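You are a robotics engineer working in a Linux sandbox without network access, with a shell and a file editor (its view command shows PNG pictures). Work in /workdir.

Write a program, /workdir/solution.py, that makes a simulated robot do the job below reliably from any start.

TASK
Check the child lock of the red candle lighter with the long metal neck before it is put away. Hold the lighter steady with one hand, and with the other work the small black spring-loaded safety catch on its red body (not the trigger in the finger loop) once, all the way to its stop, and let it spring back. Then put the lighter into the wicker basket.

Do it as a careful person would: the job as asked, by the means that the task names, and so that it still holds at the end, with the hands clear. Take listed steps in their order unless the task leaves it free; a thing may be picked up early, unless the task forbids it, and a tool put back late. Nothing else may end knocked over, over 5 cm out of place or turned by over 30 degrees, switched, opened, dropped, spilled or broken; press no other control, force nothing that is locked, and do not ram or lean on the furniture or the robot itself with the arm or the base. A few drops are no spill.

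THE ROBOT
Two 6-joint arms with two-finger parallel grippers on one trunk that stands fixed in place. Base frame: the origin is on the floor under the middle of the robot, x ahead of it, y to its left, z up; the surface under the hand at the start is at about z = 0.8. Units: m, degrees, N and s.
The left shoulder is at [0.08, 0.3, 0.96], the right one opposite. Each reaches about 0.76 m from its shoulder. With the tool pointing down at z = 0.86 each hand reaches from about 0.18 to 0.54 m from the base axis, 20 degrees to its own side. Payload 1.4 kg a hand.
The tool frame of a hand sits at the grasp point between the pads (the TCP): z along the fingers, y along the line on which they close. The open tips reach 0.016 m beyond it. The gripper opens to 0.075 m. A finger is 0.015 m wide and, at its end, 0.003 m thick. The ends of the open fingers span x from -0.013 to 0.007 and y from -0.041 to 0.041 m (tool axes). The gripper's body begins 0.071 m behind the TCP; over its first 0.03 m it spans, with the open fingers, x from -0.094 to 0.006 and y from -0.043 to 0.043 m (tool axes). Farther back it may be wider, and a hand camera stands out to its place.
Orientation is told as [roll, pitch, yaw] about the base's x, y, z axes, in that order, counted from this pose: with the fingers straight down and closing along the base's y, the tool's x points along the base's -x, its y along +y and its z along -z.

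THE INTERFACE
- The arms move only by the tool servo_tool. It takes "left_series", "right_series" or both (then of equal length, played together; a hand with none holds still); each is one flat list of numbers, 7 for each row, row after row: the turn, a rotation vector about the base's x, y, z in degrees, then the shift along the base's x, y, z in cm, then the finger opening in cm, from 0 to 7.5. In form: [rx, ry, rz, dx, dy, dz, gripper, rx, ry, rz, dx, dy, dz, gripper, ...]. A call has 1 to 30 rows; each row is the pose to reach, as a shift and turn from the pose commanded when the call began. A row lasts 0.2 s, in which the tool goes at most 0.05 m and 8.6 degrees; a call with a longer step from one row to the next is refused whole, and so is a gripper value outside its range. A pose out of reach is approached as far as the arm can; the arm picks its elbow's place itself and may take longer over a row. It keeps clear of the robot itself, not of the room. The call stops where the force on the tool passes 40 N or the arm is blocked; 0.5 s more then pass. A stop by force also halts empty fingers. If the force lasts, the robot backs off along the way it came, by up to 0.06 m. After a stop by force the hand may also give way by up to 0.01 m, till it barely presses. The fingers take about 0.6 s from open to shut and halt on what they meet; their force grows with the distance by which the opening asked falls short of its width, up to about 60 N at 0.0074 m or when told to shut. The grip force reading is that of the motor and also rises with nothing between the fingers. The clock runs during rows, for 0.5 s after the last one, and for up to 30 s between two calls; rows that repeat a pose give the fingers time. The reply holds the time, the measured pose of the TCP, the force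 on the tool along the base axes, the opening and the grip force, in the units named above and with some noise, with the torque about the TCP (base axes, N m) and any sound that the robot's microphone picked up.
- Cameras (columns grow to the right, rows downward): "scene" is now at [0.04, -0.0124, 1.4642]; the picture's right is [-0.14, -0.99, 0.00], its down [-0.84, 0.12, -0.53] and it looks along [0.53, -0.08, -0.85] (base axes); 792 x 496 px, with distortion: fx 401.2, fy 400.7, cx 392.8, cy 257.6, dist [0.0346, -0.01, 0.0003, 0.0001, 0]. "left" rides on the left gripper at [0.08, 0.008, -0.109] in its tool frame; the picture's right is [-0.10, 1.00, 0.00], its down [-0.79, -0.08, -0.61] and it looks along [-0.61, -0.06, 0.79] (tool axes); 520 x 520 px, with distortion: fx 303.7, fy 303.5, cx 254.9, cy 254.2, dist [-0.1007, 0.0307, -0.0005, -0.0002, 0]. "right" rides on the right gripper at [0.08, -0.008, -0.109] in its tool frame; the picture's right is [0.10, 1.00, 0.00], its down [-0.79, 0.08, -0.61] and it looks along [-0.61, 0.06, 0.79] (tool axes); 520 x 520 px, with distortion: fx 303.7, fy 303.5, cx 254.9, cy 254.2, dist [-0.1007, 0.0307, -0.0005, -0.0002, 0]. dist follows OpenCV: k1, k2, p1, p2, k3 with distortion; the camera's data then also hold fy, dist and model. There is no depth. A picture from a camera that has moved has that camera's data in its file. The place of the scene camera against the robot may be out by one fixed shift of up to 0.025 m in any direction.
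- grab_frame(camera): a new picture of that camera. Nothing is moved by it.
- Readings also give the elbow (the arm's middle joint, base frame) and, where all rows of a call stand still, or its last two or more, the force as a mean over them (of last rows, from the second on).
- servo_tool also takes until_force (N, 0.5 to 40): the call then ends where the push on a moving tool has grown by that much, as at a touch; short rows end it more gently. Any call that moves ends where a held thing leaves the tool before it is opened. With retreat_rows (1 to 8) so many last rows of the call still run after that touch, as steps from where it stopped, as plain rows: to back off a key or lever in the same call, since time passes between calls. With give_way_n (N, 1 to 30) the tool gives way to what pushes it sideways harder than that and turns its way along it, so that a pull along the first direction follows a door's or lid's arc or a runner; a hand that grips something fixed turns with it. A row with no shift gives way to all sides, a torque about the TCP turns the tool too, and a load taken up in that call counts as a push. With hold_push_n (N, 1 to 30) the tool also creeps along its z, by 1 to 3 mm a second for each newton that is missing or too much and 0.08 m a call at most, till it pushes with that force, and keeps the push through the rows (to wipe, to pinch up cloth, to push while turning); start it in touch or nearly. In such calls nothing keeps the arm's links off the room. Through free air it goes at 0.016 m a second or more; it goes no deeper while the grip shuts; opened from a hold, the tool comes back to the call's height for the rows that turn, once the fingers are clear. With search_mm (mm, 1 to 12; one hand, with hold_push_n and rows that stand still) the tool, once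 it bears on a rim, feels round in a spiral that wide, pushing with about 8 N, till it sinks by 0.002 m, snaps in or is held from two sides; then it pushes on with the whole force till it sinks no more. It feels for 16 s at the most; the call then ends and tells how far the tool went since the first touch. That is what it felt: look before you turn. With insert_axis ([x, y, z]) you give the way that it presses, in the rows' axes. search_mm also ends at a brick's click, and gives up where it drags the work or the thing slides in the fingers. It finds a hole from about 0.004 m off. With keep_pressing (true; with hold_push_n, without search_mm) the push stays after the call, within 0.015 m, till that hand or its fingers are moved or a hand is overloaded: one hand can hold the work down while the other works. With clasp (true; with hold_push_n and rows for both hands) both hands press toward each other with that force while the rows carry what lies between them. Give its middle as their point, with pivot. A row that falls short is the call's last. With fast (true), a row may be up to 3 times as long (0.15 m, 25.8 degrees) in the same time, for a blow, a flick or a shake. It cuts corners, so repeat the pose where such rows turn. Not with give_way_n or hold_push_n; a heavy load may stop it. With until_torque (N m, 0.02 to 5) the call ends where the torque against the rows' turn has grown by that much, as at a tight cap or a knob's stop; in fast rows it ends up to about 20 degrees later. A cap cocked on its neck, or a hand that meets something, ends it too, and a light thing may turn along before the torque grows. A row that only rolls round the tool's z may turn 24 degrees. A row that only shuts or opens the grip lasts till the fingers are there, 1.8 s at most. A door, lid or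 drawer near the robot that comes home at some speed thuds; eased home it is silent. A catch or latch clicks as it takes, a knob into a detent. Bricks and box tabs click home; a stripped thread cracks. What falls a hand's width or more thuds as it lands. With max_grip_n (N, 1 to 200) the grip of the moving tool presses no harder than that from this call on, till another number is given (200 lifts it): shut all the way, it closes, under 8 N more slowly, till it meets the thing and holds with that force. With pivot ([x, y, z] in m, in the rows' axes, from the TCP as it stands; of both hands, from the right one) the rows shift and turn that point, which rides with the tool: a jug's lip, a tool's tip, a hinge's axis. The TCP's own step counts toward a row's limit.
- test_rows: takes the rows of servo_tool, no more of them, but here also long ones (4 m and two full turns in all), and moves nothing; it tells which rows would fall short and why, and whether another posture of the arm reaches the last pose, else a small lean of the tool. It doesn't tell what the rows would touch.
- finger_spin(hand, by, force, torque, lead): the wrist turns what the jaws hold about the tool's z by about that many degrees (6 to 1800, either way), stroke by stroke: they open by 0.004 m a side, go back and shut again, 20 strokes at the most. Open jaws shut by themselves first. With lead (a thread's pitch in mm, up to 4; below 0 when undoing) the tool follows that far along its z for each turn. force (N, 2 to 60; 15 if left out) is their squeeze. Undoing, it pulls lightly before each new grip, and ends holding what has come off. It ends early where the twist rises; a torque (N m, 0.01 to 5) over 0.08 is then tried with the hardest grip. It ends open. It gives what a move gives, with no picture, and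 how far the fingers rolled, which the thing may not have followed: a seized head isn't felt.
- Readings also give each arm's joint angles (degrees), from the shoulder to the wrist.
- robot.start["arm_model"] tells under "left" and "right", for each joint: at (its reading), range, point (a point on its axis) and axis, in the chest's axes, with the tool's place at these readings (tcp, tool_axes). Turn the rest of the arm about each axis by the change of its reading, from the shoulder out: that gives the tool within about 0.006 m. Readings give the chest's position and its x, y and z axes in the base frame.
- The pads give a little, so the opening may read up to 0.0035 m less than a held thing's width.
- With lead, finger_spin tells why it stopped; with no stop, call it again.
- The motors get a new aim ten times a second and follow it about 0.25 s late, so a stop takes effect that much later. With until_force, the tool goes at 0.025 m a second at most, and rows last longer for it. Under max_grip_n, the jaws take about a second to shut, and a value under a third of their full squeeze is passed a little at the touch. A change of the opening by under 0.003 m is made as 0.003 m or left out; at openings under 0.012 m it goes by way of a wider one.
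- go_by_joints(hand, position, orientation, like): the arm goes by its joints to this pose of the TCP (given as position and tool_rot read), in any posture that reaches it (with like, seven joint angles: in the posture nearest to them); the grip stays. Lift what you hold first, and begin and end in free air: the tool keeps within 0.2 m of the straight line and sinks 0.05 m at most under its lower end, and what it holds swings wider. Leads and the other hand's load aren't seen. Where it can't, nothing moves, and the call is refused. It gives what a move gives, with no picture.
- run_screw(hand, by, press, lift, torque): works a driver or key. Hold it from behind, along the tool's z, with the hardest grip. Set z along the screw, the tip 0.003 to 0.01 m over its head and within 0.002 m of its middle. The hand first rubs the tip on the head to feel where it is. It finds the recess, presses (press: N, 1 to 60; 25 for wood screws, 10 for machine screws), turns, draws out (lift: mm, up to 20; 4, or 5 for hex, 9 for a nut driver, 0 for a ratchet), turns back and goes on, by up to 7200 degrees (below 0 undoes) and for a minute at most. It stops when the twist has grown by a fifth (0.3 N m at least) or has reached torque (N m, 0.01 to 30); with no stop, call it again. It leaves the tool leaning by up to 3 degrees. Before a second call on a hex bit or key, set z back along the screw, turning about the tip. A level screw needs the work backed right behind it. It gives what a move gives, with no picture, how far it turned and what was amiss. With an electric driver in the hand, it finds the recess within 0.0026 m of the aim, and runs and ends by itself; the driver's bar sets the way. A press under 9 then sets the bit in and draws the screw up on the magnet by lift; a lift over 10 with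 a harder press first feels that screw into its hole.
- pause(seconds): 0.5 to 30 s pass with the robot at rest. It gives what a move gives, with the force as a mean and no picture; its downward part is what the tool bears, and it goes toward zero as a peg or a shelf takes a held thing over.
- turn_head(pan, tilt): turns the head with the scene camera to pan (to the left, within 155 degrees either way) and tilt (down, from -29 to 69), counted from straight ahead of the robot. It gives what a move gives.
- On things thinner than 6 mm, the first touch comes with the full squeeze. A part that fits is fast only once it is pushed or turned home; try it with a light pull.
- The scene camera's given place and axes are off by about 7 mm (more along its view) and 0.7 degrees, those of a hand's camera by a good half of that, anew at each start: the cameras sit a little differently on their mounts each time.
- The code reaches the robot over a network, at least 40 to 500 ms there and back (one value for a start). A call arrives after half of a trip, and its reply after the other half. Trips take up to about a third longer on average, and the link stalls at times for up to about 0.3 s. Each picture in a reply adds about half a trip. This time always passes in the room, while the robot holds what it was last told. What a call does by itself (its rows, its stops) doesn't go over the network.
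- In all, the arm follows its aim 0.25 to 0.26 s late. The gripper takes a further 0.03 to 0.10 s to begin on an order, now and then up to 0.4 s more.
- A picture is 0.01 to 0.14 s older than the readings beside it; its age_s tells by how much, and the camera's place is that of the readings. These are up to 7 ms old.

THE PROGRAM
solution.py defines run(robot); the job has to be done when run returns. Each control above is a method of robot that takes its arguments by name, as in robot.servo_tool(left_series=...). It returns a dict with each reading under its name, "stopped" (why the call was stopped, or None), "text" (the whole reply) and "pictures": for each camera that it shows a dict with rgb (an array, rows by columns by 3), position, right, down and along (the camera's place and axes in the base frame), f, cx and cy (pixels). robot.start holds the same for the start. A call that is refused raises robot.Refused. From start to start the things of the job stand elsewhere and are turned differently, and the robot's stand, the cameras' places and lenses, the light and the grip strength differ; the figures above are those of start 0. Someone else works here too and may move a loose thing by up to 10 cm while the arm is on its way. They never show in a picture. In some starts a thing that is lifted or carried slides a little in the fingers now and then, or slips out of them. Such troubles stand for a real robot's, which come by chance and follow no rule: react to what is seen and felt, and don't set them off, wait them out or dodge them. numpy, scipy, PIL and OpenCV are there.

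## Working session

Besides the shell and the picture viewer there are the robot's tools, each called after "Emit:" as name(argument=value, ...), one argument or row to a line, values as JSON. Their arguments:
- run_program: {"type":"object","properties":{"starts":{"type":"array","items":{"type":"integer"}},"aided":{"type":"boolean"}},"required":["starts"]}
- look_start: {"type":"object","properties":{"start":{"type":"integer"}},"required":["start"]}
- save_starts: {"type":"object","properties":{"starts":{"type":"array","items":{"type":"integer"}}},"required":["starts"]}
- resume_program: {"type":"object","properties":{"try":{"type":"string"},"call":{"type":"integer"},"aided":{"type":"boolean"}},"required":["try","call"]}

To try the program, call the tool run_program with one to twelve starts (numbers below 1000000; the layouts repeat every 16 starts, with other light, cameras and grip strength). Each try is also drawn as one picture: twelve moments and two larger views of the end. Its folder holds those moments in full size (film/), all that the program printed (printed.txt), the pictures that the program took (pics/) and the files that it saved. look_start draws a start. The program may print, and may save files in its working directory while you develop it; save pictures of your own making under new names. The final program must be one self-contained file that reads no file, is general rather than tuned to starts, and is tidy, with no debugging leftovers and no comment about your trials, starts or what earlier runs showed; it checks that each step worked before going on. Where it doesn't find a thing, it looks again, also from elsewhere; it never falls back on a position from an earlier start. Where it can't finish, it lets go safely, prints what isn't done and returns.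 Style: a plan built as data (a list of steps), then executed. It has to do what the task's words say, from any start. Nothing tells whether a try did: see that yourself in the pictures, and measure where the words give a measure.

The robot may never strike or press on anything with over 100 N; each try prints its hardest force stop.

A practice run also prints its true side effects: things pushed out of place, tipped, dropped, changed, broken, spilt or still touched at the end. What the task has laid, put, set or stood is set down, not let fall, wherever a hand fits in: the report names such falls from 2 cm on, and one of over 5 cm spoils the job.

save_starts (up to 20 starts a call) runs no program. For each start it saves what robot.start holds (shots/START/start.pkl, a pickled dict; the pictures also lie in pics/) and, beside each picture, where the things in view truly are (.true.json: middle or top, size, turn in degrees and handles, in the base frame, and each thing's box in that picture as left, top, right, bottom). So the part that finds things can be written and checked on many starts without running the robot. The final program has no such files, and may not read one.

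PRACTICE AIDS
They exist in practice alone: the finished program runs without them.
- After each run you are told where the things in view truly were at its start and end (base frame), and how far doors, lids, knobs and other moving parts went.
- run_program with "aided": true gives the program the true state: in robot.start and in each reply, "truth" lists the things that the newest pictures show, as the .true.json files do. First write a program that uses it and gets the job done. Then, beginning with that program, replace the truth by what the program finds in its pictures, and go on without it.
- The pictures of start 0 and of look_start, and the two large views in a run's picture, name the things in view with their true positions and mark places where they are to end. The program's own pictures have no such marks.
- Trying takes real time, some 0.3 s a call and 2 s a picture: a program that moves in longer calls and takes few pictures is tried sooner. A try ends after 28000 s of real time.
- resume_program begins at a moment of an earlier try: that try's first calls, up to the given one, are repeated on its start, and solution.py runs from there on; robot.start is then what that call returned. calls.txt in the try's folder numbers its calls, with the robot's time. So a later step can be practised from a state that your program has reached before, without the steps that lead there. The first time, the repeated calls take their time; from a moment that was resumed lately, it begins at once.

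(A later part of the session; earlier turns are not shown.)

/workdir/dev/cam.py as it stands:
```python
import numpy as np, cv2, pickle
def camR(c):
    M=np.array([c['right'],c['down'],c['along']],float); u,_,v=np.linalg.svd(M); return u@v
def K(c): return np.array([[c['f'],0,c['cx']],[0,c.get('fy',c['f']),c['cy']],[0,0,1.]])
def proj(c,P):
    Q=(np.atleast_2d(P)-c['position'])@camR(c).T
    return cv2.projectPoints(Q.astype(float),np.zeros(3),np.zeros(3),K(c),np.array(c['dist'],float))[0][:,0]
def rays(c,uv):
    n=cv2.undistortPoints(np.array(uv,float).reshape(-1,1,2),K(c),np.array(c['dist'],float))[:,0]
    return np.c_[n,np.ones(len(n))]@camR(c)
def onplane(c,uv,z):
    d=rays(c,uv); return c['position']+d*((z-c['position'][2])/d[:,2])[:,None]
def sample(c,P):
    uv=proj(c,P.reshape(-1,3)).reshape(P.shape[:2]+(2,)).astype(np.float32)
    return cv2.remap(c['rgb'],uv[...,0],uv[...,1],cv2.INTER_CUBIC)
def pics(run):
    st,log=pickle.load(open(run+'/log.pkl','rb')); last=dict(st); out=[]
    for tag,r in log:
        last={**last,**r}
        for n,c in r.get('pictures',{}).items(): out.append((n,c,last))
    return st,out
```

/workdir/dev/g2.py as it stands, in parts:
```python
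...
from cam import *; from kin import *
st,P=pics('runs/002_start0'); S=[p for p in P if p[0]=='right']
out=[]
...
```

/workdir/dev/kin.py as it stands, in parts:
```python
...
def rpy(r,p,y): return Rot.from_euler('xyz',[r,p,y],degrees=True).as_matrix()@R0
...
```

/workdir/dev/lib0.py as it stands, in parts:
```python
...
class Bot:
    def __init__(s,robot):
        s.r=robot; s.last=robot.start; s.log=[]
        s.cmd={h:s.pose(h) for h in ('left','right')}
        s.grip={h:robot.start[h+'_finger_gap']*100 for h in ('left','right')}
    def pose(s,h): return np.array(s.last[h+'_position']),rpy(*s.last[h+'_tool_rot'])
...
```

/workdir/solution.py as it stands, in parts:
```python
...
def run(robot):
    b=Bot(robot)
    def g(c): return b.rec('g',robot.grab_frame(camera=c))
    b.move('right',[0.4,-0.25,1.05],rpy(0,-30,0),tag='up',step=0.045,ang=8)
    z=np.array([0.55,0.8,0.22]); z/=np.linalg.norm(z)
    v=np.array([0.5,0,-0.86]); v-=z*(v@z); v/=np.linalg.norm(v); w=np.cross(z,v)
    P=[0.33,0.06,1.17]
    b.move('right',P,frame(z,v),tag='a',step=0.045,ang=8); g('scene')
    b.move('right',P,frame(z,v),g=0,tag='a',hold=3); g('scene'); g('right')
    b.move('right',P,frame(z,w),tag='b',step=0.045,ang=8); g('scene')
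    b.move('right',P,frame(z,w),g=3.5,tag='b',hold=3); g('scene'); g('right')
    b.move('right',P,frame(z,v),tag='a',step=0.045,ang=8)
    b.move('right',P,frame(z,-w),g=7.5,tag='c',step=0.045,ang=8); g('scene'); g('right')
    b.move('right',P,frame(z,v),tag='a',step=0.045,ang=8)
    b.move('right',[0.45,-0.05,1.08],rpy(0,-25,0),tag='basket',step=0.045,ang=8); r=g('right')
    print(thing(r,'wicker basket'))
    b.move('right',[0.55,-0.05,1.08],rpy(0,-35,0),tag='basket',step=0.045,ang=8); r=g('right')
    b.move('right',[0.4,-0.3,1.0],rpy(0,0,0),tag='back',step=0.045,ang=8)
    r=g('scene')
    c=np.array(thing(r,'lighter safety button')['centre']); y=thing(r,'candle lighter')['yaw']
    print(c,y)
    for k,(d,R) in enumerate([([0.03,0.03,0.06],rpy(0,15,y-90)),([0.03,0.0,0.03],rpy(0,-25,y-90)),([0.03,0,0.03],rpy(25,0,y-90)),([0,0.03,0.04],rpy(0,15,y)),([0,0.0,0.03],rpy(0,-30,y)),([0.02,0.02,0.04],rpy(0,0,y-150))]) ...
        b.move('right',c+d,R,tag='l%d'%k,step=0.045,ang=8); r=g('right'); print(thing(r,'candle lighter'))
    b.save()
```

View /workdir/dev/a.png

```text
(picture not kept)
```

View /workdir/dev/b.png

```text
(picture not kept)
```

```bash
cd /workdir; ls . dev runs
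```

```text
.:
dev
pics
runs
shots
solution.py
start0

dev:
a.png
b.png
cam.py
g1.py
g2.py
kin.py
lib0.py
m0.png
m1.png
m2.png
m3.png
mont.py

runs:
002_start0
003_start0
```

```bash
cd /workdir; cat > dev/g3.py <<'EOF'
import sys; sys.path.insert(0,'dev')
from cam import *; from kin import *
T=[]
for i in range(16):
    d=pickle.load(open(f'shots/{i}/start.pkl','rb'))
    for h in ('left','right'):
        c=d['pictures'][h]; p=np.array(d[h+'_position']); R=rpy(*d[h+'_tool_rot'])
        if h=='left' or i<3: print(i,h,np.round(R.T@(c['position']-p),4),np.round(R.T@c['along'],3),np.round(R.T@c['right'],3),c['f'],c['cx'],c['cy'],c['dist'][:2],c['rgb'].shape)
        im=c['rgb'][:,:,::-1].copy()
        for s in (-1,1):
            for q in ([0.006,s*0.0375,0.016],[0.006,s*0.0375,-0.02]):
                uv=proj(c,p+R@q)[0]; cv2.circle(im,tuple(int(round(a)) for a in uv),2,(0,0,255),-1)
        if i<8: T.append(cv2.resize(im,(390,390),interpolation=cv2.INTER_AREA)[100:330])
cv2.imwrite('dev/a.png',np.vstack([np.hstack(T[i:i+4]) for i in range(0,16,4)]))
EOF
python3 dev/g3.py
```

```text
0 left [ 0.0803  0.0079 -0.1092] [-0.608 -0.059  0.792] [-0.097  0.995 -0.   ] 303.7 254.9 254.2 [-0.1007  0.0307] (520, 520, 3)
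0 right [ 0.0806 -0.0078 -0.1093] [-0.608  0.061  0.792] [ 0.098  0.995 -0.001] 303.7 254.9 254.2 [-0.1007  0.0307] (520, 520, 3)
1 left [ 0.0799  0.008  -0.1095] [-0.609 -0.06   0.791] [-0.098  0.995  0.   ] 303.7 254.9 254.2 [-0.1007  0.0307] (520, 520, 3)
1 right [ 0.0803 -0.0071 -0.1085] [-0.609  0.06   0.791] [ 0.098  0.995 -0.   ] 303.7 254.9 254.2 [-0.1007  0.0307] (520, 520, 3)
2 left [ 0.08    0.0081 -0.1092] [-0.61  -0.059  0.79 ] [-0.098  0.995 -0.001] 303.7 254.9 254.2 [-0.1007  0.0307] (520, 520, 3)
2 right [ 0.0795 -0.0069 -0.1082] [-0.609  0.06   0.791] [ 0.097  0.995 -0.001] 303.7 254.9 254.2 [-0.1007  0.0307] (520, 520, 3)
3 left [ 0.0798  0.0077 -0.1094] [-0.609 -0.059  0.791] [-0.097  0.995 -0.   ] 303.7 254.9 254.2 [-0.1007  0.0307] (520, 520, 3)
4 left [ 0.0803  0.0082 -0.1094] [-0.609 -0.06   0.791] [-0.097  0.995  0.   ] 303.7 254.9 254.2 [-0.1007  0.0307] (520, 520, 3)
5 left [ 0.0803  0.0077 -0.1094] [-0.609 -0.059  0.791] [-0.098  0.995 -0.001] 303.7 254.9 254.2 [-0.1007  0.0307] (520, 520, 3)
6 left [ 0.08    0.0078 -0.1095] [-0.61  -0.058  0.79 ] [-0.096  0.995 -0.   ] 303.7 254.9 254.2 [-0.1007  0.0307] (520, 520, 3)
7 left [ 0.0804  0.0083 -0.1092] [-0.61  -0.059  0.79 ] [-0.098  0.995 -0.001] 303.7 254.9 254.2 [-0.1007  0.0307] (520, 520, 3)
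8 left [ 0.0799  0.0073 -0.1093] [-0.61  -0.059  0.79 ] [-0.097  0.995 -0.   ] 303.7 254.9 254.2 [-0.1007  0.0307] (520, 520, 3)
9 left [ 0.0798  0.008  -0.1091] [-0.608 -0.06   0.791] [-0.098  0.995  0.   ] 303.7 254.9 254.2 [-0.1007  0.0307] (520, 520, 3)
10 left [ 0.0801  0.008  -0.1093] [-0.609 -0.059  0.791] [-0.098  0.995 -0.002] 303.7 254.9 254.2 [-0.1007  0.0307] (520, 520, 3)
11 left [ 0.0798  0.0079 -0.1093] [-0.61 -0.06  0.79] [-0.097  0.995  0.   ] 303.7 254.9 254.2 [-0.1007  0.0307] (520, 520, 3)
12 left [ 0.0797  0.0077 -0.1095] [-0.609 -0.059  0.791] [-0.098  0.995 -0.   ] 303.7 254.9 254.2 [-0.1007  0.0307] (520, 520, 3)
13 left [ 0.0806  0.0077 -0.1093] [-0.609 -0.058  0.791] [-0.097  0.995 -0.001] 303.7 254.9 254.2 [-0.1007  0.0307] (520, 520, 3)
14 left [ 0.0798  0.0079 -0.1093] [-0.609 -0.059  0.791] [-0.098  0.995 -0.001] 303.7 254.9 254.2 [-0.1007  0.0307] (520, 520, 3)
15 left [ 0.0803  0.0077 -0.1093] [-0.609 -0.058  0.791] [-0.097  0.995 -0.002] 303.7 254.9 254.2 [-0.1007  0.0307] (520, 520, 3)
```

View /workdir/dev/a.png

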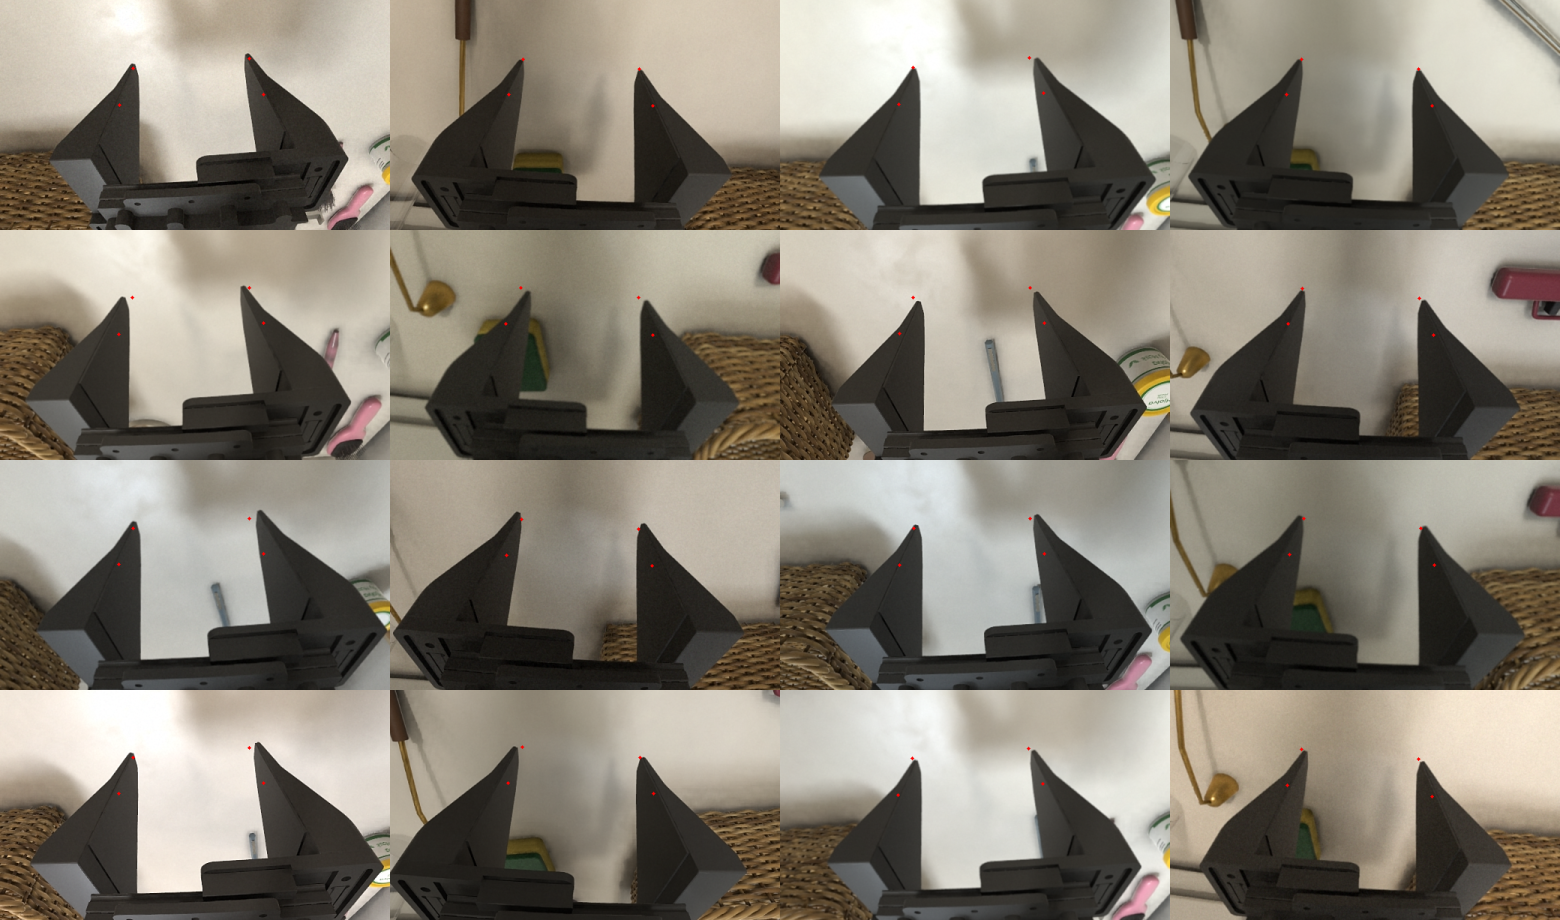

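```bash
cd /workdir; mkdir -p src; cat > src/10_head.py <<'EOF'
"""Check the child lock of the candle lighter, then lay the lighter in the wicker basket.

One hand holds the lighter on the table by its neck. The other hand, shut, slides the safety catch to
its stop with its fingertips while its camera measures the travel, and lets the catch spring back.
The lighter is then carried to the basket and set down on its floor.

Lengths are in metres and angles in radians, unless a name or a comment says otherwise.
"""
import itertools
from dataclasses import dataclass, replace

import cv2
import numpy as np
from scipy.optimize import least_squares
from scipy.spatial.distance import cdist
from scipy.spatial.transform import Rotation

HANDS = ("left", "right")
SIDE = {"left": 1, "right": -1}
UP = np.array([0.0, 0.0, 1.0])
TABLE_Z = 0.8
OPEN = 0.075
FINGERTIP = np.array([0.005, 0.0, 0.016])

# The lighter's frame: origin where the neck leaves the body, x along the neck, z up, the loop at -y.
BODY_HALF = np.array([0.0525, 0.014, 0.0105])
BODY_ROUNDING = 0.005
LOOP = np.array([[-0.058, -0.013], [-0.053, -0.036], [-0.014, -0.036], [-0.005, -0.013]])
LOOP_RADIUS = 0.0025
LOOP_HALF_HEIGHT = 0.003
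NECK_LENGTH = 0.135
NECK_RADIUS = 0.004
CATCH_CENTRE = np.array([-0.034, 0.0, 0.0125])
CATCH_HALF = np.array([0.0065, 0.0055, 0.003])
CATCH_ROUNDING = 0.0012
CATCH_TRAVEL = 0.012

# Half length and half width of the basket's outside at the rim and at the foot.
BASKET_RIM = np.array([0.18, 0.125])
BASKET_FOOT = np.array([0.155, 0.10])
BASKET_HEIGHT = 0.13
BASKET_WALL = 0.012


class Trouble(Exception):
    """A step did not have the result that the next one needs."""


# ---------------------------------------------------------------- geometry

def unit(vector):
    return np.asarray(vector, float) / np.linalg.norm(vector)


def turn(rotation_vector):
    return Rotation.from_rotvec(rotation_vector).as_matrix()


def turn_between(start, end):
    return Rotation.from_matrix(end @ start.T).as_rotvec()


def wrap(angle, period=2 * np.pi):
    return (angle + period / 2) % period - period / 2


@dataclass(frozen=True)
class Pose:
    """A frame: its origin p and its axes, the columns of R."""
    p: np.ndarray
    R: np.ndarray

    @classmethod
    def level(cls, x, y, z, yaw):
        return cls(np.array([x, y, z], float), turn(UP * yaw))

    @property
    def yaw(self):
        return np.arctan2(self.R[1, 0], self.R[0, 0])

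    def outer(self, points):
        return np.asarray(points) @ self.R.T + self.p

    def inner(self, points):
        return (np.asarray(points) - self.p) @ self.R

    def __matmul__(self, other):
        return Pose(self.outer(other.p), self.R @ other.R)

    def inverse(self):
        return Pose(-self.p @ self.R, self.R.T)

    def shifted(self, shift):
        return Pose(self.p + shift, self.R)

    def toward(self, other, share):
        return Pose(self.p + share * (other.p - self.p), turn(share * turn_between(self.R, other.R)) @ self.R)


def box_distance(points, half, rounding):
    """Signed distance from points to a rounded box about the origin."""
    beyond = np.abs(points) - (half - rounding)
    return np.linalg.norm(np.maximum(beyond, 0), axis=-1) + np.minimum(beyond.max(-1), 0) - rounding


def red_parts_distance(points):
    """Signed distance from points in the lighter's frame to its body and finger loop."""
    distance = box_distance(points + [BODY_HALF[0], 0, 0], BODY_HALF, BODY_ROUNDING)
    above = np.maximum(np.abs(points[..., 2]) - LOOP_HALF_HEIGHT, 0)
    for start, end in zip(LOOP, LOOP[1:]):
        flat, bar = points[..., :2] - start, end - start
        aside = flat - np.clip(flat @ bar / (bar @ bar), 0, 1)[..., None] * bar
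        distance = np.minimum(distance, np.sqrt((aside ** 2).sum(-1) + above ** 2) - LOOP_RADIUS)
    return distance


EOF
cat > src/20_vision.py <<'EOF'
# ---------------------------------------------------------------- vision

class View:
    """A picture with the camera that took it."""

    def __init__(self, picture, shift=np.zeros(3)):
        self.rgb = picture["rgb"].astype(np.float32)
        axes = np.column_stack([picture[name] for name in ("right", "down", "along")])
        self.pose = Pose(np.array(picture["position"]) + shift, Rotation.from_matrix(axes).as_matrix())
        self.matrix = np.array([[picture["f"], 0, picture["cx"]],
                                [0, picture.get("fy", picture["f"]), picture["cy"]], [0, 0, 1.0]])
        self.dist = np.array(picture.get("dist", np.zeros(5)), float)

    def project(self, points):
        """Pixels of points in the base frame; far outside the picture for those out of view."""
        local = self.pose.inner(points)
        x, y = np.moveaxis(local[..., :2] / np.maximum(local[..., 2:], 1e-6), -1, 0)
        k1, k2, p1, p2, k3 = self.dist
        r2 = np.minimum(x * x + y * y, 3.0)
        gain = 1 + r2 * (k1 + r2 * (k2 + r2 * k3))
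        bent = np.stack([x * gain + 2 * p1 * x * y + p2 * (r2 + 2 * x * x),
                         y * gain + p1 * (r2 + 2 * y * y) + 2 * p2 * x * y], -1)
        return np.where(r2[..., None] < 3.0, bent * np.diag(self.matrix)[:2] + self.matrix[:2, 2], -1e3)

    def rays(self, pixels):
        """Unit directions in the base frame through pixels."""
        flat = cv2.undistortPoints(np.array(pixels, float).reshape(-1, 1, 2), self.matrix, self.dist)[:, 0]
        directions = np.c_[flat, np.ones(len(flat))] @ self.pose.R.T
        return directions / np.linalg.norm(directions, axis=1, keepdims=True)

    def on_plane(self, pixels, height):
        directions = self.rays(pixels)
        return self.pose.p + directions * ((height - self.pose.p[2]) / directions[:, 2:])

    def balanced(self):
        """Red, green and blue, scaled so that the bright, nearly grey surfaces are white."""
        smooth = cv2.GaussianBlur(self.rgb, (0, 0), 0.7)
        colours = smooth[::4, ::4].reshape(-1, 3)
        grey = colours[(np.ptp(colours, axis=1) < 0.3 * colours.max(1)) & (colours.max(1) < 250)]
        bright = grey[grey.sum(1) >= np.percentile(grey.sum(1), 75)] if len(grey) else colours
        return np.moveaxis(smooth / np.maximum(np.median(bright, axis=0), 1), -1, 0)


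def sample(image, pixels):
    """Values of a one-channel image at pixels, 0 outside it."""
    return ndimage.map_coordinates(image, [pixels[..., 1], pixels[..., 0]], order=1)


def find_fingertip(view, expected):
    """The pixel at the very end of the dark finger that points up the picture near the expected one."""
    left, top = np.round(expected).astype(int) - 30
    patch = cv2.GaussianBlur(view.rgb.max(2), (0, 0), 0.8)[top:top + 70, left:left + 60]
    finger, ground = np.percentile(patch, [5, 75])
    dark = patch < (finger + ground) / 2
    labels, _ = ndimage.label(dark)
    bottom = labels[-1][labels[-1] > 0]
    if ground < 1.8 * finger or not len(bottom):
        return None
    shape = labels == np.bincount(bottom).argmax()
    first = np.argmax(shape.any(1))
    if not 6 < first < 54 or shape[first + 5].sum() > 18 or shape[first + 12].sum() > 28:
        return None
    cover = np.clip((ground - patch) / (ground - finger), 0, 1) * ndimage.binary_dilation(shape, iterations=2)
    end = cover[first - 2:first + 5]
    column = (end.sum(0) @ np.arange(60)) / end.sum()
    rows_covered = end[:, int(round(column)) - 1:int(round(column)) + 2].mean(1).sum()
    return np.array([left + column, top + first + 4.5 - rows_covered])


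def mount_error(view, tool, gap):
    """How far the hand camera sits from its given place, in tool axes, told from the open fingertips."""
    tips = tool.outer([FINGERTIP + [0, side * (gap / 2 + FINGERTIP_HALF_THICKNESS), 0] for side in (-1, 1)])
    seen = [find_fingertip(view, pixel) for pixel in view.project(tips)]
    if any(pixel is None for pixel in seen):
        return None
    fit = least_squares(lambda shift: (view.project(tips - tool.R @ shift) - seen).ravel(), np.zeros(3), x_scale=1e-3)
    return fit.x if np.abs(fit.fun).max() < 2.5 and np.linalg.norm(fit.x) < 0.015 else None


def finger_mask(view, tool, gap):
    """The pixels that a hand's own fingers may cover in its camera."""
    mask = np.zeros(view.rgb.shape[:2], np.uint8)
    for side, (near, far) in itertools.product((-1, 1), zip(FINGER_SECTIONS, FINGER_SECTIONS[1:])):
        corners = [[x, side * (gap / 2 + y), z] for z, back, thickness in (near, far)
                   for x in (0.0065, back) for y in (0, thickness)]
        cv2.fillConvexPoly(mask, cv2.convexHull(np.round(view.project(tool.outer(corners))).astype(np.int32)), 1)
    rail = view.project(tool.outer([[-0.01, -0.04, -0.05], [-0.01, 0.04, -0.05]]))
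    mask[int(rail[:, 1].min()):] = 1
    return ndimage.binary_dilation(mask, iterations=3)


class RedParts:
    """What a view shows of dark red things: their mask, and sub-pixel points on their outline."""

    def __init__(self, view, hidden=None):
        red, green, blue = view.balanced()
        self.view = view
        self.hidden = np.zeros(red.shape, bool) if hidden is None else hidden
        self.brightness = red
        self.strength = np.clip(red + blue - 2 * green, 0, None)
        core = (red > 1.55 * green) & (blue > 0.95 * green) & (red > 1.25 * blue) & (self.strength > 0.10)
        fringe = (red > 1.18 * green) & (blue > 0.95 * green) & (red > 1.08 * blue) & (self.strength > 0.08)
        self.mask = ndimage.binary_propagation(ndimage.binary_opening(core, np.ones((2, 2))), mask=fringe)

    def outline(self, near):
        """Pixels where the red ends within the mask `near`, and the brightness just beyond each."""
        contours, _ = cv2.findContours((self.mask & near).astype(np.uint8), cv2.RETR_LIST, cv2.CHAIN_APPROX_NONE)
        if not contours:
            return np.zeros((0, 2)), np.zeros(0)
        pixels = np.vstack(contours)[:, 0].astype(float)
        soft = cv2.GaussianBlur(self.mask.astype(np.float32), (0, 0), 1.2)
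        outward = -np.stack([sample(slope, pixels) for slope in np.gradient(soft)[::-1]], -1)
        outward /= np.maximum(np.linalg.norm(outward, axis=1, keepdims=True), 1e-6)
        steps = np.arange(-3.5, 3.6, 0.5)
        across = pixels[:, None] + steps[:, None] * outward[:, None]
        profile = sample(self.strength, across)
        inside, outside = profile[:, :8].max(1), profile[:, -3:].mean(1)
        level = (inside + outside) / 2
        last = len(steps) - 1 - np.argmax(profile[:, ::-1] >= level[:, None], axis=1)
        rows, after = np.arange(len(pixels)), np.minimum(last + 1, len(steps) - 1)
        drop = np.maximum(profile[rows, last] - profile[rows, after], 1e-6)
        reach = steps[last] + 0.5 * np.clip((profile[rows, last] - level) / drop, 0, 1)
        free = sample((~self.hidden).astype(np.float32), across).min(1) > 0.99
        good = free & (outside < 0.45 * inside) & (last < after)
        beyond = sample(self.brightness, across[:, -1]) / np.maximum(sample(self.brightness, across[:, 3]), 1e-6)
        return (pixels + reach[:, None] * outward)[good], beyond[good]


def rough_lighter_poses(red, height):
    """Level poses, best first, at which the lighter's outline from above covers red seen at this height."""
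    cell = 0.003
    xs, ys = np.arange(0.10, 0.90, cell), np.arange(-0.50, 0.50, cell)
    grid = np.stack(np.broadcast_arrays(xs[:, None], ys[None, :], height), -1)
    pixels = red.view.project(grid)
    open_view = sample((~red.hidden).astype(np.float32), pixels)
    evidence = (sample(red.mask.astype(np.float32), pixels) * 1.25 - 0.25) * open_view
    offsets = np.arange(-26, 27) * cell
    patch = np.stack(np.broadcast_arrays(offsets[:, None], offsets[None, :], 0.0), -1)
    found = []
    for flip, yaw in itertools.product((0, np.pi), np.radians(np.arange(0, 360, 6))):
        axes = turn(UP * yaw) @ turn([flip, 0, 0])
        distance = red_parts_distance(patch @ axes - [BODY_HALF[0], 0, 0])
        template = np.where(distance < 0.002, 1.0, np.where((distance > 0.006) & (distance < 0.016), -0.6, 0.0))
        score = cv2.filter2D(evidence, -1, template.astype(np.float32)) / (template > 0).sum()
        i, j = np.unravel_index(score.argmax(), score.shape)
        found.append((score[i, j], Pose(grid[i, j] + axes[:, 0] * BODY_HALF[0], axes)))
    found.sort(key=lambda item: -item[0])
    poses = []
    for score, pose in found:
        unlike = all(np.linalg.norm(turn_between(pose.R, other.R)) > 0.6 for other in poses)
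        if score > max(0.25, 0.6 * found[0][0]) and unlike:
            poses.append(pose)
    return poses[:4]


def nearest_approach(distance, origin, directions, centre, spread):
    """The least signed distance to a solid along rays, searched around where they pass its centre."""
    aim = np.minimum(np.abs(origin[2] - centre[2]) / np.maximum(np.abs(directions[:, 2]), 1e-3), 2.0)
    reach = spread / np.maximum(np.abs(directions[:, 2]), 0.2)
    for _ in range(2):
        depths = aim[:, None] + reach[:, None] * np.linspace(-1, 1, 9)
        values = distance(origin + depths[..., None] * directions[:, None])
        aim, reach = depths[np.arange(len(aim)), values.argmin(1)], reach / 4
    return values.min(1)


@dataclass(frozen=True)
class Sighting:
    """The lighter's pose, the turn that the hand truly has beyond its reading, and the fit's quality."""
    pose: Pose
    twist: np.ndarray
    quality: float


def fit_lighter(red, guess, pivot, twist_spread, height_spread, yaw_spread=1.0, twist=np.zeros(3)):
    """Fits the outline of the red parts. The camera may be turned about the pivot by an unknown twist."""
    view = red.view
    box = np.array(list(itertools.product((-0.125, 0.02), (-0.06, 0.035), (-0.02, 0.02))))
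    near = np.zeros(red.mask.shape, np.uint8)
    cv2.fillConvexPoly(near, cv2.convexHull(np.round(view.project(guess.outer(box))).astype(np.int32)), 1)
    pixels, beyond = red.outline(near > 0)
    if len(pixels) < 40:
        return None
    every = max(1, len(pixels) // 220)
    directions, on_light = view.rays(pixels[::every]), beyond[::every] > 0.8
    pixel_size = np.linalg.norm(guess.p - view.pose.p) / view.matrix[0, 0]

    def unpack(values):
        return Pose(guess.p + values[:3], turn(UP * values[3]) @ guess.R), turn(values[4:])

    def misses(values):
        pose, camera_turn = unpack(values)
        origin = pose.inner(pivot + camera_turn @ (view.pose.p - pivot))
        rays = directions @ camera_turn.T @ pose.R
        return nearest_approach(red_parts_distance, origin, rays, np.zeros(3), 0.011) / pixel_size

    def residuals(values, tolerance):
        miss = misses(values) / tolerance
        priors = np.r_[values[2] / height_spread, values[3] / yaw_spread, (values[4:] - twist) / twist_spread]
        return np.r_[np.where(on_light, 0.5, 0.25) * miss / np.sqrt(1 + miss ** 2 / 2), priors]

    values = np.r_[np.zeros(4), twist]
    for tolerance in (6.0, 2.0, 0.7):
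        values = least_squares(residuals, values, args=(tolerance,), x_scale=[1e-3] * 3 + [1e-2] * 4,
                               max_nfev=12, ftol=1e-3).x
    quality = np.mean(np.abs(misses(values)[on_light]) < 1.0) if on_light.sum() > 20 else 0.0
    return Sighting(unpack(values)[0], values[4:], quality)


EOF
sed -i 's/^from scipy.optimize import least_squares/from scipy import ndimage\nfrom scipy.optimize import least_squares/; s/^FINGERTIP = .*/FINGERTIP = np.array([0.005, 0.0, 0.016])\nFINGERTIP_HALF_THICKNESS = 0.0012\n# Cross-sections of a finger: tool z, the least tool x, and the thickness.\nFINGER_SECTIONS = ((0.016, -0.004, 0.003), (0.0, -0.02, 0.007), (-0.02, -0.045, 0.016), (-0.048, -0.09, 0.026))/' src/10_head.py
cat > dev/core.py <<'EOF'
import glob,pickle,json,time,sys
for _f in sorted(glob.glob('/workdir/src/[1-8]*.py')): exec(compile(open(_f).read(),_f,'exec'))
def toolof(d,h): return Pose(np.array(d[h+'_position']),Rotation.from_euler('xyz',d[h+'_tool_rot'],degrees=True).as_matrix()@np.diag([-1.,1,-1]))
def shot(i): return pickle.load(open(f'/workdir/shots/{i}/start.pkl','rb')),{o['name']:o for o in json.load(open(f'/workdir/shots/{i}/pics/000_scene.true.json'))['things']}
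def truepose(o): 
    P=Pose.level(*o['centre'][:2],0.8105,np.radians(o['yaw'])); return Pose(P.outer([-0.015,0.0135,0]),P.R)
def tile(T,cols):
    H=max(i.shape[0] for i in T); W=max(i.shape[1] for i in T)
    T=[np.pad(t,((0,H-t.shape[0]),(0,W-t.shape[1]),(0,0))) for t in T]
    while len(T)%cols: T.append(np.zeros_like(T[0]))
    return np.vstack([np.hstack(T[i:i+cols]) for i in range(0,len(T),cols)])
np.set_printoptions(precision=4,suppress=True,linewidth=200)
EOF
cat > dev/t1.py <<'EOF'
exec(open('/workdir/dev/core.py').read())
E={h:[] for h in HANDS}
for i in range(16):
    d,t=shot(i)
    for h in HANDS:
        e=mount_error(View(d['pictures'][h]),toolof(d,h),d[h+'_finger_gap'])
        if e is None: print(i,h,None)
        else: E[h].append(e)
    t0=time.time()
    v=View(d['pictures']['scene']); red=RedParts(v); ps=rough_lighter_poses(red,0.8135); t1=time.time()
    S=[fit_lighter(red,replace(p,p=np.r_[p.p[:2],0.8105]),v.pose.p,1e-3,1e-3) for p in ps]
    T=truepose(t['candle lighter'])
    print(i,'t %.2f %.2f'%(t1-t0,time.time()-t1),[(round(s.quality,2),int(s.pose.R[2,2]),np.round((s.pose.p-T.p)*1000).tolist(),round(np.degrees(wrap(s.pose.yaw-T.yaw)),1)) for s in S if s])
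for h in HANDS: print(h,np.mean(E[h],0)*1000,np.std(E[h],0)*1000)
EOF
python3 dev/t1.py | sed 's/np.float64//g'
```

```text
0 t 1.22 1.06 [((0.73), 1, [6.0, 8.0, -0.0], (1.3)), ((0.53), 0, [28.0, -95.0, -0.0], (-179.5)), ((0.52), 1, [25.0, -96.0, -0.0], (178.2)), ((0.37), -1, [31.0, 9.0, 0.0], (-16.7))]
1 t 1.26 0.62 [((0.72), 0, [1.0, -2.0, -0.0], (1.1)), ((0.53), -1, [50.0, 93.0, -0.0], (176.0)), ((0.52), 0, [-23.0, 16.0, -0.0], (-21.3)), ((0.38), 1, [51.0, 91.0, -0.0], (168.2))]
2 t 1.15 0.88 [((0.76), 0, [12.0, -11.0, -0.0], (0.5)), ((0.56), -1, [38.0, -114.0, -0.0], (179.8)), ((0.56), 0, [36.0, -114.0, -0.0], (178.0)), ((0.48), 0, [41.0, -9.0, 0.0], (-19.8))]
3 t 1.13 0.91 [((0.78), 0, [15.0, -7.0, -0.0], (0.7)), ((0.64), 0, [23.0, -113.0, -0.0], (-179.7)), ((0.46), -1, [43.0, -9.0, 0.0], (-19.1)), ((0.6), 0, [22.0, -113.0, -0.0], (179.4))]
4 t 1.21 0.80 [((0.76), 1, [3.0, -6.0, -0.0], (-1.9)), ((0.49), -1, [99.0, 38.0, -0.0], (177.3)), ((0.34), 1, [103.0, 36.0, -0.0], (164.2)), ((0.45), -1, [-1.0, 24.0, -0.0], (-21.4))]
5 t 1.25 0.88 [((0.73), 1, [6.0, 5.0, -0.0], (2.1)), ((0.46), -1, [10.0, -100.0, -0.0], (179.8)), ((0.43), -1, [30.0, 1.0, -0.0], (-16.9)), ((0.47), 1, [5.0, -100.0, -0.0], (175.9))]
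6 t 1.12 0.90 [((0.72), 1, [2.0, -18.0, -0.0], (-0.1)), ((0.55), 0, [-24.0, -121.0, -0.0], (179.1)), ((0.41), -1, [26.0, -29.0, 0.0], (-18.7)), ((0.51), 1, [-25.0, -121.0, -0.0], (178.8))]
7 t 1.13 1.02 [((0.67), 1, [17.0, -9.0, -0.0], (0.6)), ((0.47), -1, [-23.0, 89.0, -0.0], (-179.6)), ((0.37), 1, [-16.0, 91.0, -0.0], (164.8)), ((0.42), -1, [-10.0, -14.0, 0.0], (-20.0))]
8 t 1.14 0.88 [((0.76), 0, [-8.0, 2.0, -0.0], (0.2)), ((0.54), -1, [-78.0, -77.0, -0.0], (179.0)), ((0.46), 0, [-78.0, -76.0, -0.0], (178.2)), ((0.4), 0, [11.0, -23.0, 0.0], (-21.8))]
9 t 1.10 1.24 [((0.68), 1, [3.0, -21.0, -0.0], (-0.2)), ((0.4), -1, [18.0, 83.0, -0.0], (179.7)), ((0.3), 1, [26.0, 82.0, -0.0], (161.8)), ((0.4), -1, [-25.0, -11.0, -0.0], (-21.2))]
10 t 1.14 0.93 [((0.74), 1, [8.0, 12.0, -0.0], (1.5)), ((0.47), -1, [36.0, -90.0, -0.0], (-179.7)), ((0.43), -1, [34.0, 14.0, -0.0], (-17.4)), ((0.41), 0, [35.0, -90.0, -0.0], (-179.9))]
11 t 1.07 0.87 [((0.74), 0, [-3.0, -18.0, -0.0], (0.8)), ((0.45), 0, [-4.0, 88.0, -0.0], (-179.6)), ((0.49), 0, [-33.0, -11.0, -0.0], (-21.1)), ((0.35), 1, [4.0, 88.0, -0.0], (163.4))]
12 t 1.16 0.93 [((0.71), 1, [-10.0, -13.0, -0.0], (0.9)), ((0.42), -1, [-30.0, 90.0, -0.0], (176.2)), ((0.35), 1, [-26.0, 91.0, -0.0], (163.4)), ((0.46), -1, [-40.0, -13.0, -0.0], (-21.1))]
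13 t 1.18 1.07 [((0.67), 0, [6.0, -2.0, 0.0], (0.1)), ((0.47), 0, [41.0, 98.0, -0.0], (-179.8)), ((0.38), 0, [-18.0, 10.0, 0.0], (-19.5)), ((0.32), 1, [46.0, 94.0, 0.0], (164.0))]
14 t 1.19 1.04 [((0.72), 1, [-11.0, -14.0, -0.0], (2.4)), ((0.43), -1, [12.0, -116.0, -0.0], (179.8)), ((0.38), 1, [12.0, -116.0, -0.0], (179.7)), ((0.41), -1, [22.0, -15.0, -0.0], (-21.6))]
15 t 1.14 0.94 [((0.67), 1, [-2.0, 16.0, 0.0], (-1.2)), ((0.39), 0, [-43.0, -81.0, -0.0], (176.5)), ((0.36), 0, [23.0, -1.0, -0.0], (-21.6)), ((0.37), 0, [-44.0, -84.0, -0.0], (176.7))]
left [-2.7057 -0.9062  1.884 ] [3.1023 2.7812 3.7572]
right [-2.9125  0.4939  2.6512] [3.257  2.5774 2.8179]
```

```bash
cd /workdir; sed -i 's/^FINGERTIP = .*/FINGERTIP = np.array([0.0058, 0.0, 0.0163])/; s/^FINGERTIP_HALF_THICKNESS = .*/FINGERTIP_HALF_THICKNESS = 0.002/' src/10_head.py
cat >> dev/core.py <<'EOF'
def logpics(run):
    st,log=pickle.load(open(run+'/log.pkl','rb')); last=dict(st); out=[]
    for tag,r in log:
        last={**last,**r}
        for n,c in r.get('pictures',{}).items(): out.append((n,c,last))
    return st,out
def overlay(red,S,pivot,scale=3,slide=0.0,pad=25):
    v=red.view; Tn=turn(S.twist); o=S.pose.inner(pivot+Tn@(v.pose.p-pivot))
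    box=np.array(list(itertools.product((-0.11, 0.01), (-0.045, 0.02), (-0.01, 0.02))))
    uv=v.project(pivot+(S.pose.outer(box)-pivot)@Tn); lo=np.clip(uv.min(0)-pad,0,None).astype(int); hi=np.minimum(uv.max(0)+pad,v.rgb.shape[1::-1]).astype(int)
    im=cv2.resize(v.rgb[lo[1]:hi[1],lo[0]:hi[0],::-1].astype(np.uint8),None,fx=scale,fy=scale,interpolation=cv2.INTER_CUBIC)
    yy,xx=np.mgrid[:im.shape[0],:im.shape[1]]; px=np.stack([(xx+.5)/scale-.5+lo[0],(yy+.5)/scale-.5+lo[1]],-1).reshape(-1,2)
    r=v.rays(px)@Tn.T@S.pose.R
    c=CATCH_CENTRE+[slide,0,0]
    for f,cen,sp,col in ((red_parts_distance,np.zeros(3),0.011,(0,255,0)),(lambda q:box_distance(q-c,CATCH_HALF,CATCH_ROUNDING),c,0.004,(0,255,255))):
        m=(nearest_approach(f,o,r,cen,sp)<0).reshape(xx.shape); im[m^ndimage.binary_erosion(m)]=col
    h=cv2.resize(red.hidden[lo[1]:hi[1],lo[0]:hi[0]].astype(np.uint8),None,fx=scale,fy=scale,interpolation=0)>0; im[h^ndimage.binary_erosion(h)]=(255,128,0)
    p,b=red.outline(np.ones_like(red.mask))
    for q,bb in zip(p,b):
        x,y=np.round((q-lo+.5)*scale-.5).astype(int)
        if 0<=x<im.shape[1] and 0<=y<im.shape[0]: im[y,x]=(255,0,0) if bb>0.8 else (255,255,255)
    return im
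EOF
cat > dev/t2.py <<'EOF'
exec(open('/workdir/dev/core.py').read())
st,P=logpics('runs/002_start0'); T=[]
e=mount_error(View(st['pictures']['right']),toolof(st,'right'),0.075); print(e)
for n,c,l in P:
    if n!='right': continue
    tool=toolof(l,n); v=View(c,tool.R@e); red=RedParts(v,finger_mask(v,tool,l['right_finger_gap']))
    ps=rough_lighter_poses(red,0.8135)
    S=max([fit_lighter(red,replace(p,p=np.r_[p.p[:2],0.8105]),tool.p,0.06,0.004) for p in ps],key=lambda s:s.quality)
    Tr=truepose([o for o in l['truth'] if o['name']=='candle lighter'][0])
    print(round(S.quality,2),(S.pose.p-Tr.p)*1000,np.degrees(wrap(S.pose.yaw-Tr.yaw)),np.degrees(S.twist))
    T.append(overlay(red,S,tool.p))
cv2.imwrite('dev/a.png',np.vstack([np.pad(t,((0,0),(0,2400-t.shape[1]),(0,0))) for t in (tile(T[:2],2),tile(T[2:],3))]).copy()[:, :2000])
EOF
python3 dev/t2.py
```

```text
[ 0.0015  0.0003 -0.0016]
0.56 [ 7.9529 11.0608 -4.5594] -4.602470983250276 [-0.8191 -0.8772 -0.0044]
0.54 [-7.9544  6.793  -6.9255] -5.169210371141511 [-0.9824  4.3831 -0.0101]
0.65 [-8.1439  4.077  -5.6508] -4.6303937271487605 [-3.2236  5.5936 -0.0142]
0.57 [  9.6913 -94.516   -4.2299] 175.1775906480869 [-1.4774 -2.3754  0.1154]
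0.54 [-13.151    8.4124   1.8037] -5.204497072151649 [0.8482 6.988  0.002 ]Traceback (most recent call last):
  File "/workdir/dev/t2.py", line 12, in <module>
    cv2.imwrite('dev/a.png',np.vstack([np.pad(t,((0,0),(0,2400-t.shape[1]),(0,0))) for t in (tile(T[:2],2),tile(T[2:],3))]).copy()[:, :2000])
                                       ~~~~~~^^^^^^^^^^^^^^^^^^^^^^^^^^^^^^^^^^^^^
    pad_width = _as_pairs(pad_width, array.ndim, as_index=True)
    raise ValueError("index can't contain negative values")
ValueError: index can't contain negative values
```

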